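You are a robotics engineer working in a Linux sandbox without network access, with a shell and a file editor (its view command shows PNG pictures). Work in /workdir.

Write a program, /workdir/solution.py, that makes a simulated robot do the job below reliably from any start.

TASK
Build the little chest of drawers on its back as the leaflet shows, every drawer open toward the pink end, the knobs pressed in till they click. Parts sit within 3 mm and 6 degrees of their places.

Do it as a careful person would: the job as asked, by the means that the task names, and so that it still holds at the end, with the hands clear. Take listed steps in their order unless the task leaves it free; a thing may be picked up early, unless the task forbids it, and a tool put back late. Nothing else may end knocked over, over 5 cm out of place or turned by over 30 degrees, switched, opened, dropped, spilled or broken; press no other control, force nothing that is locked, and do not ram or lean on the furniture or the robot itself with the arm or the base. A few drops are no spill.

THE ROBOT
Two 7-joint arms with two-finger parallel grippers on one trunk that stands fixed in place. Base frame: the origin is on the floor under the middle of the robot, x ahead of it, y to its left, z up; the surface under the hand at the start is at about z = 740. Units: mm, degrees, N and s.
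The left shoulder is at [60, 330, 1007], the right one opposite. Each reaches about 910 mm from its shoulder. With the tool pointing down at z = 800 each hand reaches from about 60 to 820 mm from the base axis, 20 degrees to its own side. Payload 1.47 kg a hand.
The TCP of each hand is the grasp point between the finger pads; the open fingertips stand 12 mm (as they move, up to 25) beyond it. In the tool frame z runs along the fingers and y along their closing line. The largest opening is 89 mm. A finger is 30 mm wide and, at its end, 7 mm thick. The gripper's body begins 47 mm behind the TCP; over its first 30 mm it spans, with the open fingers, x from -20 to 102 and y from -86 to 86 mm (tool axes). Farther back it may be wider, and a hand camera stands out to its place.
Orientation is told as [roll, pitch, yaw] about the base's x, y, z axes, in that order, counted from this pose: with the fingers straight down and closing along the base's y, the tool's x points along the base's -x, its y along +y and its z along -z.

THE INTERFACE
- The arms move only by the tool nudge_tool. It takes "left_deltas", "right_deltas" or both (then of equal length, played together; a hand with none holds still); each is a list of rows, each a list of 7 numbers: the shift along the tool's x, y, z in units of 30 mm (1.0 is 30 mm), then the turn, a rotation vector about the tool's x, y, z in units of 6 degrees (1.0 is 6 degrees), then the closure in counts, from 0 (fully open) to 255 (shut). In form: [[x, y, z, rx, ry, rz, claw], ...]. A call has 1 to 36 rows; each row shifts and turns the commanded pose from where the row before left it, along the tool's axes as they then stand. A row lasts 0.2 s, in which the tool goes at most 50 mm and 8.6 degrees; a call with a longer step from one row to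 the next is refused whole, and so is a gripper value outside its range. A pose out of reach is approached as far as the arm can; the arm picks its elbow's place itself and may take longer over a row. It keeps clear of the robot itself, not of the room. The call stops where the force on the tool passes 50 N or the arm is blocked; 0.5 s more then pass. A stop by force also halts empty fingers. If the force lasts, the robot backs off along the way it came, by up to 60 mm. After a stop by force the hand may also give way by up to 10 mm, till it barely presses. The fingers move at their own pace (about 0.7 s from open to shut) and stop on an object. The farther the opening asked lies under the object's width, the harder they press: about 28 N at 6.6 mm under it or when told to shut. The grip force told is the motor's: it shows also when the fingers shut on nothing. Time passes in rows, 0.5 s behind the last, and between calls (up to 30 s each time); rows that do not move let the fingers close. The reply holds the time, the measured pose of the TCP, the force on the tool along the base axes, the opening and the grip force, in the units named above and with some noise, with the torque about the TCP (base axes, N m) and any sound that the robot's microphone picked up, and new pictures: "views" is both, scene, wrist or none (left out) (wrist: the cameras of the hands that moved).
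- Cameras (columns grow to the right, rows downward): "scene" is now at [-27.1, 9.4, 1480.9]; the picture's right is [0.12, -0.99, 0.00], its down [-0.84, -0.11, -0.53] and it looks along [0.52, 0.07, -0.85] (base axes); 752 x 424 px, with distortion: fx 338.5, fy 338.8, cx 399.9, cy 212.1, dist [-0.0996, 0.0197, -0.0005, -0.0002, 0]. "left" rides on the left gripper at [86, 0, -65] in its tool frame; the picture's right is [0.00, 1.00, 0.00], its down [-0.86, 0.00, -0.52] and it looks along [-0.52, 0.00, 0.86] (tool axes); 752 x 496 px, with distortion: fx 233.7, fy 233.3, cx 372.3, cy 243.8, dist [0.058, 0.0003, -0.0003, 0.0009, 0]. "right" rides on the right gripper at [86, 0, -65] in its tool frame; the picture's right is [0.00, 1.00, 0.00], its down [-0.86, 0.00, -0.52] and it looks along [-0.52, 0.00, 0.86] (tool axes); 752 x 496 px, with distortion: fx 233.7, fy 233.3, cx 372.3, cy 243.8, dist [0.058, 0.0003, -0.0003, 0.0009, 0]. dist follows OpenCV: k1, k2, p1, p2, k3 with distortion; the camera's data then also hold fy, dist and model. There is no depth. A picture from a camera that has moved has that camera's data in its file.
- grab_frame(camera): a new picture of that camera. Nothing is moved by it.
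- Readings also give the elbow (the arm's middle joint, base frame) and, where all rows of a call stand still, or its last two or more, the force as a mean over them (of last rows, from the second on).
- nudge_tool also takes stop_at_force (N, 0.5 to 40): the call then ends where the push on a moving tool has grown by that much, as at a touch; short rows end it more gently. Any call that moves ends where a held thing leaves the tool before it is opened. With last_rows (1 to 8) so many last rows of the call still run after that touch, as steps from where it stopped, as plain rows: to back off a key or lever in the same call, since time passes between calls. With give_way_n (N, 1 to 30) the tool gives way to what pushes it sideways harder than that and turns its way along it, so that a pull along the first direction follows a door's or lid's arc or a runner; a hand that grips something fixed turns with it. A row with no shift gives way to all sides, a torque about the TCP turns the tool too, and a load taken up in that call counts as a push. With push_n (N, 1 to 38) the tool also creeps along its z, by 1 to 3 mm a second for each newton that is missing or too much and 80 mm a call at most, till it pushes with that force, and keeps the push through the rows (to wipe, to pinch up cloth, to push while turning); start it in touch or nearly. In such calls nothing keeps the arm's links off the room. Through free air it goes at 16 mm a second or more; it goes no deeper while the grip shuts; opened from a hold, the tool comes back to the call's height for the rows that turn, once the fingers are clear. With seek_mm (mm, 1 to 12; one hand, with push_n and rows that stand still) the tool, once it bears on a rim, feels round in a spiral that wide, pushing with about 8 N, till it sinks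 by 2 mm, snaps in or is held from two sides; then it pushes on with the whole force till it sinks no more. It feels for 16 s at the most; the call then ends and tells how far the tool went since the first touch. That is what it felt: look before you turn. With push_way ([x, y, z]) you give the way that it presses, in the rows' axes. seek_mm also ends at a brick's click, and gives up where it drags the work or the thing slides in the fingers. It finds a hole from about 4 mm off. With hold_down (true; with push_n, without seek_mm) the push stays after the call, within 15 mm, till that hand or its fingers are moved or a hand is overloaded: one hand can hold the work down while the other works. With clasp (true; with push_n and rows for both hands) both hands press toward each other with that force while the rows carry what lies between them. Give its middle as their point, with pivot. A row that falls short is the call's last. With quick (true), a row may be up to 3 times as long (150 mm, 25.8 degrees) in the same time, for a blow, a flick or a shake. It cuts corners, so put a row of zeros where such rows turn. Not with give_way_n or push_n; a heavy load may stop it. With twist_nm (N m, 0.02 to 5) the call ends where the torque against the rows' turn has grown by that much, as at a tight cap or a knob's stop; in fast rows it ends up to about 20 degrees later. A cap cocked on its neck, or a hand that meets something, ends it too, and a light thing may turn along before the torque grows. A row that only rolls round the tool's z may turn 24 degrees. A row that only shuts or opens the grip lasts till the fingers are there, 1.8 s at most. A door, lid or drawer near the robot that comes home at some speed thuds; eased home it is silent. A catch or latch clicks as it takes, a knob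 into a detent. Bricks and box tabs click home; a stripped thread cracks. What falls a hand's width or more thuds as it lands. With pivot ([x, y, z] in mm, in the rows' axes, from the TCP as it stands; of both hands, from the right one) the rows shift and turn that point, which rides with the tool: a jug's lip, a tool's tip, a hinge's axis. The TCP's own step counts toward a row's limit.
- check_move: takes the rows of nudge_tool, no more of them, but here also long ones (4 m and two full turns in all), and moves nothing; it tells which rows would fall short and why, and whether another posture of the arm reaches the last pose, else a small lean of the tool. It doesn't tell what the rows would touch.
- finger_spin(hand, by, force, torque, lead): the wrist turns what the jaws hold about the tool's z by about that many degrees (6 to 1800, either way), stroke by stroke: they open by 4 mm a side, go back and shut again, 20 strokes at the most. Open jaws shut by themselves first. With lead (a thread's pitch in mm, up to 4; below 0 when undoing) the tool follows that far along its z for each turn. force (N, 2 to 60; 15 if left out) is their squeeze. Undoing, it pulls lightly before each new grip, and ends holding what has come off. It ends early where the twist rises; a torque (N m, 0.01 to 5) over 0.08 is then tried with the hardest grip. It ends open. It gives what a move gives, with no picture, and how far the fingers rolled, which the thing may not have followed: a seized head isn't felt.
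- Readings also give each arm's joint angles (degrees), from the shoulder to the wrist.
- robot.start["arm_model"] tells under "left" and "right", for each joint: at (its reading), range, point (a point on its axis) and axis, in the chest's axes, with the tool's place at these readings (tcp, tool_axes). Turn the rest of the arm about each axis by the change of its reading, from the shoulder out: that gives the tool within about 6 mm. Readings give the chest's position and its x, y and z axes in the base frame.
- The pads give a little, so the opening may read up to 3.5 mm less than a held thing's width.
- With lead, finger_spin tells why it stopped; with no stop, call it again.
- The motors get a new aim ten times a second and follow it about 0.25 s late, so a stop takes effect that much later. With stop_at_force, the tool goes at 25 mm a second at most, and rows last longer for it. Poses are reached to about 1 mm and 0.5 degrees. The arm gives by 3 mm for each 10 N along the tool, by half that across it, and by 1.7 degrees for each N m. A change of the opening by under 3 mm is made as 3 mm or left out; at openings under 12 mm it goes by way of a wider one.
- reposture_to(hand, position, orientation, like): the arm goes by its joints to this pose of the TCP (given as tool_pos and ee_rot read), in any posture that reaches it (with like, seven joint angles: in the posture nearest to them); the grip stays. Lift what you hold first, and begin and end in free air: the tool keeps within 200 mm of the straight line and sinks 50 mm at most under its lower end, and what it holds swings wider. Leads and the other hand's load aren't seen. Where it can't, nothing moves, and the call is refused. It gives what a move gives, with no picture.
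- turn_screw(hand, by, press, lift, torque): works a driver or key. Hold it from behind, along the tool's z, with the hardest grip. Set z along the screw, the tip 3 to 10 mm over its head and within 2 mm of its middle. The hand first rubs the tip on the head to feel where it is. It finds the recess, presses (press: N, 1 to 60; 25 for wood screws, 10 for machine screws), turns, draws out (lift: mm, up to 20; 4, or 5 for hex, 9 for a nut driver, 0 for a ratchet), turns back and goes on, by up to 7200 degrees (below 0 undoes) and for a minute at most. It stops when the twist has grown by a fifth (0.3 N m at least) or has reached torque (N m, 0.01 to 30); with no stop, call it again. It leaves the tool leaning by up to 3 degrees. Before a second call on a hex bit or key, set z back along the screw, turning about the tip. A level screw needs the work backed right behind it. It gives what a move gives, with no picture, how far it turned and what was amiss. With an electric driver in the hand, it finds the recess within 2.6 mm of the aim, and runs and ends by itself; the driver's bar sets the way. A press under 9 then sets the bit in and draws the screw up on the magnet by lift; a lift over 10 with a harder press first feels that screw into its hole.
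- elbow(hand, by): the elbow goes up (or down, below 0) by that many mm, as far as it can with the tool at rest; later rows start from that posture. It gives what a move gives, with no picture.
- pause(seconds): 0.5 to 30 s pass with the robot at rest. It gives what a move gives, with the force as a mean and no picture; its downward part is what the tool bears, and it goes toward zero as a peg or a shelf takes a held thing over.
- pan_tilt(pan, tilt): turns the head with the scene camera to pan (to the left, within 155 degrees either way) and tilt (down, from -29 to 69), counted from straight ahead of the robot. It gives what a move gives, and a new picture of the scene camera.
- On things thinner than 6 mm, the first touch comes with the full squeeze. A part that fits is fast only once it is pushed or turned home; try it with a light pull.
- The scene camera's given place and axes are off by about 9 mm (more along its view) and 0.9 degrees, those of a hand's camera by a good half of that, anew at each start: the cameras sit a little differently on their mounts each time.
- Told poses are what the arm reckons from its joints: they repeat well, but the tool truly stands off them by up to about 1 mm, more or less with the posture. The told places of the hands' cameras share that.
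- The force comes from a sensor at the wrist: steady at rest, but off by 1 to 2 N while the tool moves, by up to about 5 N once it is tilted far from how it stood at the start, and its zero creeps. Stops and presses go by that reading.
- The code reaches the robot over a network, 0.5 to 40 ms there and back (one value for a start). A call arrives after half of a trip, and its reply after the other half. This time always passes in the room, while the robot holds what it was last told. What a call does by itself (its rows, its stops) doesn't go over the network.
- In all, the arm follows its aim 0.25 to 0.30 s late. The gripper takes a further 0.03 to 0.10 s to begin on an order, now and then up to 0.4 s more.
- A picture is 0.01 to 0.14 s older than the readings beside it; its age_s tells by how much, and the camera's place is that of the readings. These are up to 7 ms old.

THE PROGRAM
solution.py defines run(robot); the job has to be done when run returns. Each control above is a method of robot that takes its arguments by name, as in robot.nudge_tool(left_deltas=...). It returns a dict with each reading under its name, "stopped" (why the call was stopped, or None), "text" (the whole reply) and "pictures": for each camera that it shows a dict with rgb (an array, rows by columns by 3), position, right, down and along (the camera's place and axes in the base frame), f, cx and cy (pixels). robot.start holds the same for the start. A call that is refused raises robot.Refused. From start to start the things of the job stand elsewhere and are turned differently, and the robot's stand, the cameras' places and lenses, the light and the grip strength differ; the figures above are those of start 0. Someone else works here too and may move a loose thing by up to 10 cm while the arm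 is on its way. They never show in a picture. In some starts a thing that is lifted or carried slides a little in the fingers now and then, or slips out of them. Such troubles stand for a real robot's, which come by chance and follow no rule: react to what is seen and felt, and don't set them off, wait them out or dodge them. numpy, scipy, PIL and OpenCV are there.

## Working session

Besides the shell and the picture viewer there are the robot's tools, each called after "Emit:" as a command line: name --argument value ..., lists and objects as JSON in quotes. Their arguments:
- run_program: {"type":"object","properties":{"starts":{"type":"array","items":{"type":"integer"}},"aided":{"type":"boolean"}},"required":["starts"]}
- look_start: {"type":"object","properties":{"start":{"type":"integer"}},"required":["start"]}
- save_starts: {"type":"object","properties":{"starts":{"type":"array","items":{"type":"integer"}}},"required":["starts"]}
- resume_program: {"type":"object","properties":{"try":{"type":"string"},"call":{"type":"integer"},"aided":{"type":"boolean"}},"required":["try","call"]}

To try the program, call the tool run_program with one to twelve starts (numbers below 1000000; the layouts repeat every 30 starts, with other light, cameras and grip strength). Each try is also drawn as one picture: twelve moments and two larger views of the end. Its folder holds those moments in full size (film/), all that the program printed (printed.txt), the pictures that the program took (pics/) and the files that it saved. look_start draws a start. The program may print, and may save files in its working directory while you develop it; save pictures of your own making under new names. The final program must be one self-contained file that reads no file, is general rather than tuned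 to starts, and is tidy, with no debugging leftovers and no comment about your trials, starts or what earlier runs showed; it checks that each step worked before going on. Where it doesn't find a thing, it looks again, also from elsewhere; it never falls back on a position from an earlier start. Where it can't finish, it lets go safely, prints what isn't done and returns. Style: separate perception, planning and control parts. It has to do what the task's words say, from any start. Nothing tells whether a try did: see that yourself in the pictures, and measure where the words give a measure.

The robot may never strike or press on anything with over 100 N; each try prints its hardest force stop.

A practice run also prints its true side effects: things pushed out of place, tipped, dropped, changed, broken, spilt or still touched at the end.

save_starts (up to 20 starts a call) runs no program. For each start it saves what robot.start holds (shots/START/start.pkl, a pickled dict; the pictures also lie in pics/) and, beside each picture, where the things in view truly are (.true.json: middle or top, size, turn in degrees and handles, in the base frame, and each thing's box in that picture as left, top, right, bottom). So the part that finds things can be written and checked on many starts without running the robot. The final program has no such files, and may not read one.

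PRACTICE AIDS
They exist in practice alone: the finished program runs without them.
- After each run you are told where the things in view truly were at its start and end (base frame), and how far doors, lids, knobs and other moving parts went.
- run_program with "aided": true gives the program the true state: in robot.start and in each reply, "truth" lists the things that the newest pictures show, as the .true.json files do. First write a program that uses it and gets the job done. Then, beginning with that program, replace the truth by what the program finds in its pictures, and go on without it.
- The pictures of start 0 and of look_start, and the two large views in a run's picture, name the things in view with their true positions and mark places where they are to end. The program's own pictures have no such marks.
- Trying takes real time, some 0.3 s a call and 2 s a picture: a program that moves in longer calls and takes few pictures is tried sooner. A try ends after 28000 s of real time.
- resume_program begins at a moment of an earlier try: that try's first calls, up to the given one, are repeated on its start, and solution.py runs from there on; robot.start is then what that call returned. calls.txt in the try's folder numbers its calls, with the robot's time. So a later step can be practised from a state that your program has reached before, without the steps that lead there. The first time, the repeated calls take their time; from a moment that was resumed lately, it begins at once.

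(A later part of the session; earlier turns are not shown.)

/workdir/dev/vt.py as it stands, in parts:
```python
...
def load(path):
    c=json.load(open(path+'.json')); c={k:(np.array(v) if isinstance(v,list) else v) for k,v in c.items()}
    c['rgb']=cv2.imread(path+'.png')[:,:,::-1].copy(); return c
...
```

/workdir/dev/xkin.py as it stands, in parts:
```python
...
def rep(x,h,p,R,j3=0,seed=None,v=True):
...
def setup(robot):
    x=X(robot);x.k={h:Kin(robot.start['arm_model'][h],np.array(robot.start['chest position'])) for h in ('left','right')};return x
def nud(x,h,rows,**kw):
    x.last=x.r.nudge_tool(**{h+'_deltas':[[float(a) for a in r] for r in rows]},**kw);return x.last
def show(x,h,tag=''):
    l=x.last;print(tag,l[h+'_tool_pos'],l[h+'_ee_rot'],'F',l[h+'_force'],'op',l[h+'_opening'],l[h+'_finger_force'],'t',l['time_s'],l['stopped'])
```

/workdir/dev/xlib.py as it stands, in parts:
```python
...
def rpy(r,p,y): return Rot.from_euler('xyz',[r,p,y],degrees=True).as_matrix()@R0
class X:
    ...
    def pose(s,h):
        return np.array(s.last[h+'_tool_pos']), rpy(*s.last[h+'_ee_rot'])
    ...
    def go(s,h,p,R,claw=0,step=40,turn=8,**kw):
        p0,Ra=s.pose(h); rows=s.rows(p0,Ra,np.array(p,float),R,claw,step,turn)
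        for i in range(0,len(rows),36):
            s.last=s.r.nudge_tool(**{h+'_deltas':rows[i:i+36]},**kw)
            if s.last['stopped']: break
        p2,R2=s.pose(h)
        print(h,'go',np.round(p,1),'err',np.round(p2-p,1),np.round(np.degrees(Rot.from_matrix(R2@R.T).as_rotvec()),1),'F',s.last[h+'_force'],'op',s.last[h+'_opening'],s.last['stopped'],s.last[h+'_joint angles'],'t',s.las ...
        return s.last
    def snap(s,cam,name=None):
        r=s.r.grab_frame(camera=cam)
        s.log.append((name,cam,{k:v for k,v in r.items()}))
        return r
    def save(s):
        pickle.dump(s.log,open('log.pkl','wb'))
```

View /workdir/v/a.png

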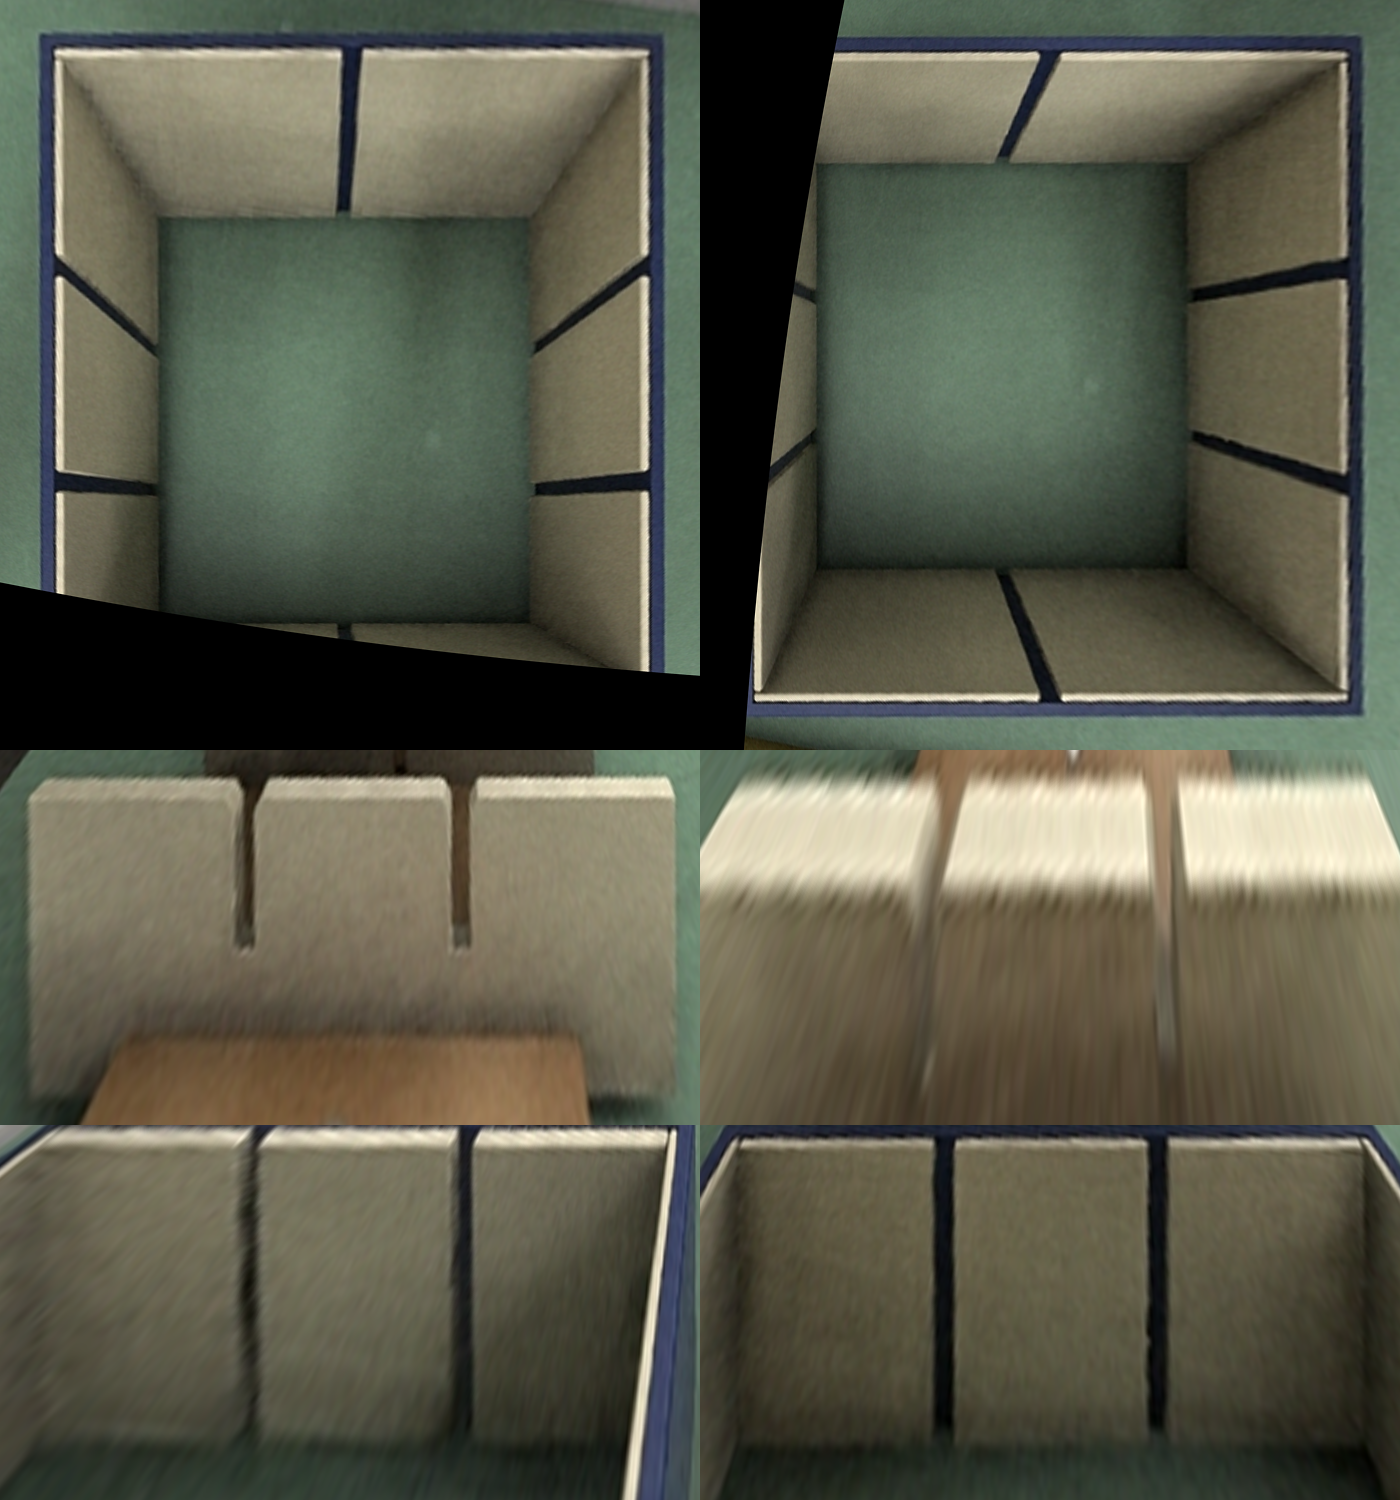

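```bash
cd /workdir
cat dev/xlib.py dev/xkin.py > solution.py; cat >> solution.py <<'E'
def T(p,R):
    M=np.eye(4);M[:3,:3]=R;M[:3,3]=p;return M
def run(robot):
    x=setup(robot); rng=np.random.default_rng(0); rec=[]
    rep(x,'left',[430,156,900],rpy(0,0,90))
    p=np.array([430,156,900.]);R=rpy(0,0,90)
    for size,rs in ((1.5,0),(3,0),(8,0),(3,0.4),(3,1.5)):
        for i in range(14):
            d=np.r_[rng.normal(size=2)*.4,size*(-1)**i];r=np.r_[0,0,rs*rng.normal()]
            nud(x,'left',[[*(d/30),*(r/6),0],[0]*7])
            p=p+R@d;R=R@Rot.from_rotvec(np.radians(r)).as_matrix();p2,R2=x.pose('left')
            rec.append(np.r_[size,rs,d,r[2],R.T@(p2-p),np.degrees(Rot.from_matrix(R.T@R2).as_rotvec())])
    np.save('rec.npy',rec)
    rep(x,'left',[400,250,950],rpy(0,0,90))
    a=np.array([math.cos(math.radians(-151)),math.sin(math.radians(-151)),0]);up=np.array([0,0,1.])
    head=np.array([558,18,747.])-6.5*a
    ph=math.radians(6);gx,gz=10,3.6
    tx=-a*math.cos(ph)-up*math.sin(ph);tz=a*math.sin(ph)-up*math.cos(ph)
    Rg=np.array([tx,np.cross(tz,tx),tz]).T;pg=head-Rg@[-gx,0,25-gz]
    rep(x,'right',pg+[0,0,150],Rg)
    x.go('right',pg+[0,0,30],Rg,claw=175);x.snap('right','k0')
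    x.go('right',pg+[0,0,2],Rg,claw=175,step=10);x.snap('right','k1')
    x.go('right',pg,Rg,claw=175,step=2,stop_at_force=3)
    nud(x,'right',[[0,0,0,0,0,0,255]]);show(x,'right','closed');x.snap('right','k2')
    K=T(head,np.array([np.cross(up,-a)*-1,up,-a]).T)
    if np.linalg.det(K[:3,:3])<0: K[:3,0]*=-1
    G=np.linalg.inv(T(*x.pose('right')))@K;print(G.round(2))
    x.go('right',pg+[0,0,150],Rg,claw=255);x.snap('right','k3')
    az=math.radians(50);o=np.array([math.cos(az),math.sin(az),0])
    tz=o*math.cos(ph)-up*math.sin(ph);tx=up*math.cos(ph)+o*math.sin(ph)
    Rp=np.array([tx,np.cross(tz,tx),tz]).T
    pp=np.array([421,21,811.5])-Rp@[G[0,3],0,G[2,3]]
    rep(x,'right',pp+[0,0,90],Rp,seed=[40,20,0,140,0,-30,0])
    x.go('right',pp+[0,0,9],Rp,claw=255);nud(x,'right',[[0]*6+[255]]*2);x.snap('right','k4')
    rep(x,'left',[395,75,900],rpy(0,-45,-42),seed=[30,10,0,140,-90,40,-60])
    x.snap('left','side')
    for i in range(2):
        x.go('right',pp+[0,0,-1],Rp,claw=255,step=1,stop_at_force=4);print(x.pose('right')[0]-pp,x.last['text'][-200:])
        x.snap('right','k5');x.snap('left','side')
    nud(x,'right',[[0]*6+[255]],push_n=12,seek_mm=3,push_way=[float(v) for v in Rp.T@-up]);show(x,'right','seek');print(x.pose('right')[0]-pp,x.last['text'])
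    x.snap('right','k6');x.snap('left','side')
    nud(x,'right',[[0]*6+[190]]);x.snap('right','k7');x.snap('left','side')
    x.go('right',pp+[0,0,40],Rp,claw=190);x.snap('right','k8');x.snap('left','side')
    x.save()
E
```

```text
(no output)
```

Emit:
run_program --starts '[1]'

```text
start 1: the program ran to its end; ended at 105 s after 103 calls; force stops 0; side effects: none; picture: runs/006_start1/film.png
truly, at the start (base frame, mm): gold chest back middle [430.0, 156.0, 748.0], turned -86.0 degrees; blue chest sleeve middle [401.0, 349.0, 770.0], turned 172.0 degrees; two-slot divider middle [539.0, 300.0, 776.0], turned -90.0 degrees; one-slot divider middle [576.0, 300.0, 776.0], turned -90.0 degrees; one-slot divider middle [612.0, 300.0, 776.0], turned -90.0 degrees; pink little drawer middle [315.0, 1.0, 770.0], turned -156.0 degrees; pink little drawer middle [421.0, 21.0, 770.0], turned -106.0 degrees; white little drawer middle [344.0, -109.0, 770.0], turned -88.0 degrees; white little drawer middle [434.0, -92.0, 770.0], turned 135.0 degrees; teal little drawer middle [318.0, -200.0, 770.0], turned 155.0 degrees; teal little drawer middle [522.0, -158.0, 770.0], turned -90.0 degrees; drawer knob middle [561.0, -85.0, 747.0], turned 39.0 degrees; drawer knob middle [502.0, -215.0, 747.0], turned -73.0 degrees; drawer knob middle [638.0, 33.0, 747.0], turned -69.0 degrees; drawer knob middle [649.0, -244.0, 747.0], turned -175.0 degrees; drawer knob middle [635.0, 119.0, 747.0], turned 162.0 degrees
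truly, at the end (base frame, mm): gold chest back middle [430.0, 156.0, 748.0], turned -86.0 degrees; blue chest sleeve middle [401.0, 349.0, 770.0], turned 172.0 degrees; two-slot divider middle [539.0, 300.0, 776.0], turned -90.0 degrees; one-slot divider middle [576.0, 300.0, 776.0], turned -90.0 degrees; one-slot divider middle [612.0, 300.0, 776.0], turned -90.0 degrees; pink little drawer middle [315.0, 1.0, 770.0], turned -156.0 degrees; pink little drawer middle [421.0, 21.0, 770.0], turned -106.0 degrees; white little drawer middle [340.0, -112.0, 770.0], turned -89.0 degrees; white little drawer middle [434.0, -92.0, 770.0], turned 135.0 degrees; teal little drawer middle [323.0, -202.0, 770.0], turned 156.0 degrees; teal little drawer middle [522.0, -158.0, 770.0], turned -90.0 degrees; drawer knob middle [561.0, -85.0, 747.0], turned 39.0 degrees; drawer knob middle [502.0, -215.0, 747.0], turned -73.0 degrees; drawer knob middle [638.0, 33.0, 747.0], turned -69.0 degrees; drawer knob middle [649.0, -244.0, 747.0], turned -175.0 degrees; drawer knob middle [635.0, 119.0, 747.0], turned 162.0 degrees
 -0.2  0.1] F [-1.0, 1.7, 1.8] op 14.1 stopped in row 6 (right hand): the force on the tool changed by as much as was asked; the commanded pose now lies on the row's line, as far along as the tool got [-9.9, 70.2, 44.0, 149.3, -26.1, -88.4, -50.3] t 92.1
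[-1.66432265  1.35861388 21.76348848] pan, tilt: [7.5, 56.3]
stops so far: 1
stopped in row 6 (right hand): the force on the tool changed by as much as was asked; the commanded pose now lies on the row's line, as far along as the tool got
right go [408.4   5.9 822.7] err [-1.6  1.4 22.1] [ 0.2 -0.2  0.1] F [-1.2, 1.5, 1.5] op 14.1 stopped in row 4 (right hand): the force on the tool changed by as much as was asked; the commanded pose now lies on the row's line, as far along as the tool got [-9.9, 70.1, 44.0, 149.3, -25.9, -88.3, -50.3] t 93.4
[-1.56432265  1.35861388 21.06348848] pan, tilt: [7.5, 56.3]
stops so far: 1
stopped in row 4 (right hand): the force on the tool changed by as much as was asked; the commanded pose now lies on the row's line, as far along as the tool got
seek [406.7, 9.1, 831.7] [7.2, 77.5, -124.0] F [-1.2, 1.5, 2.0] op 14.1 28.1 t 103.4 stopped in row 1 (right hand): it sank and bears again, or is held from two sides; the commanded pose is now the measured one
[-1.66432265  3.15861388  7.96348848] time_s: 103.4
left_tool_pos: [395.4, 74.3, 900.0]
left_ee_rot: [0.0, -45.1, -41.9]
left_force: [0.1, 0.3, -0.6]
left_mean force: [0.24, 0.42, -0.53]
left_wrist_torque: [-0.13, -0.03, -0.03]
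left_opening: 88.9
left_finger_force: 0.1
left_joint angles: [39.1, -11.6, 4.0, 146.1, 149.2, -0.5, 32.1]
left_elbow: [52.0, 332.0, 1304.9]
right_tool_pos: [406.7, 9.1, 831.7]
right_ee_rot: [7.2, 77.5, -124.0]
right_force: [-1.2, 1.5, 2.0]
right_mean force: [-0.66, 1.93, 9.2]
right_wrist_torque: [-0.28, 0.17, -0.27]
right_opening: 14.1
right_finger_force: 28.1
right_joint angles: [-8.9, 67.1, 46.3, 150.9, -16.3, -85.6, -51.0]
right_elbow: [346.0, -337.0, 1087.9]
right joints allow a turn about the tool's z of: [290.0, -180.0]
the right tool went since the first touch: [0.1, 1.2, -12.0]
chest position: [-0.1, 0.0, 1007.0]
chest axes: [[1.0, 0.0, 0.0], [0.0, 1.0, 0.0], [0.0, 0.0, 1.0]]
head pan, tilt: [7.5, 56.3]
stops so far: 1
stopped in row 1 (right hand): it sank and bears again, or is held from two sides; the commanded pose is now the measured one
right go [408.4   5.9 863.7] err [ 0.1 -0.7  0.4] [ 0.1 -0.1  0. ] F [-1.3, 1.7, 1.3] op 22.4 None [-11.3, 65.9, 46.2, 151.7, -23.3, -87.3, -48.9] t 105.2
```

```bash
cd /workdir; grep -E "^(right|left) (go|rep)|closed|^ ?\[\[?[ -]" runs/006_start1/printed.txt | cut -c1-230; python3 - <<'E'
import numpy as np,cv2,glob
np.set_printoptions(suppress=True,precision=2,linewidth=150)
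r=np.load('runs/006_start1/rec.npy')
for i in range(5):
    b=r[14*i:14*i+14]; print(b[0,:2],'err mean',b[:,6:].mean(0),'sd',b[:,6:].std(0),'sd diff',np.diff(b[:,6:],axis=0).std(0))
print(r[[*range(0,8),*range(42,50),*range(56,64)]][:,2:])
fs=sorted(glob.glob('runs/006_start1/pics/*_right.png'))[1:]
ims=[cv2.resize(cv2.rotate(cv2.imread(f),cv2.ROTATE_180)[90:330,256:496],None,fx=1.6,fy=1.6,interpolation=cv2.INTER_CUBIC) for f in fs]
fs=sorted(glob.glob('runs/006_start1/pics/*_left.png'))[1:]
ims+=[cv2.resize(cv2.rotate(cv2.imread(f),cv2.ROTATE_180)[90:330,256:496],None,fx=1.6,fy=1.6,interpolation=cv2.INTER_CUBIC) for f in fs]
print(len(ims));ims+=[ims[0]*0]*(16-len(ims))
cv2.imwrite('v/a.png',np.vstack([np.hstack(ims[i:i+4]) for i in range(0,16,4)]))
E
```

```text
left rep [430. 156. 900.] err [ 0.3 -0.7  0.1] [-0.1  0.1  0.1] dq [-1.9  0.1  1.9 -0.   0.4  0.1 -0.1] [ 25.  -6.   0. 136.  -0.  51. -65.] dt 2.8 None
left rep [400. 250. 950.] err [ 0.6 -0.3  0.5] [-0.  -0.1 -0.1] dq [ 0.3  0.1 -0.2 -0.  -0.2 -0.1  0.1] [ 13. -22.   0. 142.  -0.  61. -77.] dt 1.8 None
right rep [574.33975738  27.05727541 917.23748393] err [-0.  -0.1  0.8] [ 0.1 -0.  -0.2] dq [ 0.5 -0.2 -0.8  0.1  0.6  0.  -0.2] [35. 39.  0. 68.  1. 78.  5.] dt 3.8 None
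right go [574.3  27.1 797.2] err [-0.4 -0.4 -0.9] [-0.2 -0.1  0.4] F [0.1, -0.2, -0.2] op 28.1 None [34.9, 45.9, -0.4, 77.5, 0.7, 62.6, 4.9] t 75.9
right go [574.3  27.1 769.2] err [0.5 0.2 0.4] [-0.1  0.3 -0.1] F [0.1, 0.1, -0.1] op 28.1 None [34.7, 48.8, -0.2, 77.0, 1.0, 60.5, 5.1] t 77.1
right go [574.3  27.1 767.2] err [ 0.5  0.3 -0.1] [-0.1 -0.3 -0.2] F [0.2, 0.0, -0.1] op 28.1 None [34.9, 48.5, -0.4, 77.9, 0.8, 59.4, 5.3] t 78.0
closed [574.3, 27.1, 766.7] [0.2, -5.8, -151.2] F [0.1, -0.1, 0.1] op 14.1 28.2 t 79.0 None
[[ -0.    -0.1    0.99 -10.11]
 [ -1.     0.    -0.     0.03]
 [ -0.    -0.99  -0.1   20.83]
 [  0.     0.     0.     1.  ]]
right go [574.3  27.1 917.2] err [-0.1 -0.8  0.1] [ 0.3  0.1 -0.1] F [0.2, -0.2, 0.0] op 14.1 None [34.2, 39.2, 0.2, 68.5, 0.7, 78.2, 5.3] t 80.5
right rep [408.36432265   5.94138612 913.73651152] err [-0.4 -0.4  0.6] [-0.2  0.1  0.1] dq [-55.2  21.7  55.8   3.   -3.8  10.2 -45.3] [ 38.  36.   0. 154. -12. -93.  -2.] dt 3.9 None
right go [408.4   5.9 832.7] err [-1.8  2.4 16.1] [ 0.5 -0.3  0.1] F [-1.1, 1.5, 1.4] op 14.1 stopped in row 3 (right hand): the arm was blocked; the commanded pose is now the measured one [-10.0, 69.8, 44.6, 149.5, -25.7, -88.3, 
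left rep [395.  75. 900.] err [ 1.   0.3 -0.1] [-0.1 -0.1  0.3] dq [-3.5 -0.1  3.8  0.3 -1.5  0.5  2.3] [ 43. -12.   0. 146. 151.  -1.  30.] dt 3.6 None
right go [408.4   5.9 822.7] err [-1.7  1.4 22.8] [ 0.3 -0.2  0.1] F [-1.0, 1.7, 1.8] op 14.1 stopped in row 6 (right hand): the force on the tool changed by as much as was asked; the commanded pose now lies on the row's line, as 
[-1.66432265  1.35861388 21.76348848] pan, tilt: [7.5, 56.3]
right go [408.4   5.9 822.7] err [-1.6  1.4 22.1] [ 0.2 -0.2  0.1] F [-1.2, 1.5, 1.5] op 14.1 stopped in row 4 (right hand): the force on the tool changed by as much as was asked; the commanded pose now lies on the row's line, as 
[-1.56432265  1.35861388 21.06348848] pan, tilt: [7.5, 56.3]
[-1.66432265  3.15861388  7.96348848] time_s: 103.4
right go [408.4   5.9 863.7] err [ 0.1 -0.7  0.4] [ 0.1 -0.1  0. ] F [-1.3, 1.7, 1.3] op 22.4 None [-11.3, 65.9, 46.2, 151.7, -23.3, -87.3, -48.9] t 105.2
[1.5 0. ] err mean [ 0.11  0.06 -0.16 -0.05  0.1  -0.1 ] sd [0.31 0.28 0.26 0.05 0.   0.  ] sd diff [0.41 0.37 0.46 0.1  0.   0.  ]
[3. 0.] err mean [-0.03 -0.12  0.04 -0.05  0.1  -0.1 ] sd [0.36 0.28 0.19 0.05 0.   0.  ] sd diff [0.56 0.4  0.3  0.1  0.   0.  ]
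[8. 0.] err mean [-0.28  0.05  0.02 -0.05  0.1  -0.09] sd [0.28 0.28 0.25 0.05 0.   0.03] sd diff [0.39 0.35 0.31 0.1  0.   0.04]
[3.  0.4] err mean [-0.41 -0.22  0.11 -0.08  0.09  0.02] sd [0.27 0.34 0.26 0.04 0.03 0.09] sd diff [0.36 0.48 0.33 0.07 0.06 0.12]
[3.  1.5] err mean [-0.23 -0.27  0.16 -0.09  0.02  0.01] sd [0.26 0.32 0.27 0.03 0.04 0.12] sd diff [0.34 0.45 0.4  0.04 0.03 0.14]
[[ 0.05 -0.05  1.5   0.    0.55 -0.05  0.4  -0.1   0.1  -0.1 ]
 [ 0.04 -0.21 -1.5   0.    0.31  0.57 -0.6   0.    0.1  -0.1 ]
 [ 0.52  0.38  1.5  -0.   -0.21 -0.21  0.1  -0.1   0.1  -0.1 ]
 [-0.51 -0.25 -1.5   0.    0.29  0.04 -0.3   0.    0.1  -0.1 ]
 [-0.93 -0.09  1.5  -0.    0.02  0.43 -0.3  -0.1   0.1  -0.1 ]
 [-0.29 -0.22 -1.5  -0.    0.42  0.54  0.    0.    0.1  -0.1 ]
 [ 0.16  0.42  1.5  -0.    0.35  0.13 -0.4  -0.1   0.1  -0.1 ]
 [ 0.55 -0.27 -1.5   0.   -0.3   0.09  0.    0.    0.1  -0.1 ]
 [-0.57  0.1   3.   -0.23 -0.28 -0.54  0.   -0.1   0.1   0.13]
 [-0.41 -0.42 -3.    0.11 -0.07 -0.43 -0.1  -0.    0.1   0.02]
 [ 0.14  0.53  3.   -0.01 -0.01  0.25  0.2  -0.1   0.1   0.03]
 [ 0.42  0.56 -3.    0.46 -0.43 -0.31  0.1  -0.    0.1   0.07]
 [-0.95  0.49  3.    0.14 -0.28  0.    0.5  -0.1   0.1  -0.07]
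 [ 0.17  0.15 -3.    0.15 -0.65  0.06  0.2   0.    0.1  -0.22]
 [ 0.13 -0.14  3.   -0.76 -0.48 -0.21  0.6  -0.1   0.1   0.04]
 [-0.04 -0.32 -3.    0.43 -0.94 -0.68  0.4  -0.1   0.1   0.11]
 [ 0.66  0.37  3.    1.6  -0.01  0.21  0.   -0.1   0.1   0.  ]
 [ 0.02  0.37 -3.    0.56  0.17 -0.26  0.    0.    0.1  -0.06]
 [ 0.25 -0.06  3.   -2.21 -0.17 -0.31  0.7  -0.1   0.1   0.05]
 [ 0.41 -0.77 -3.   -0.36 -0.86 -0.35  0.2  -0.1   0.   -0.09]
 [-0.08 -0.42  3.    0.92 -0.37 -0.21  0.4  -0.1   0.   -0.01]
 [-0.08 -0.17 -3.    0.78 -0.59  0.17  0.   -0.1  -0.    0.02]
 [-0.19  0.56  3.    0.53 -0.21 -0.79  0.4  -0.1   0.   -0.01]
 [-0.19 -0.78 -3.   -1.96 -0.21 -0.61  0.   -0.1   0.   -0.05]]
16
```

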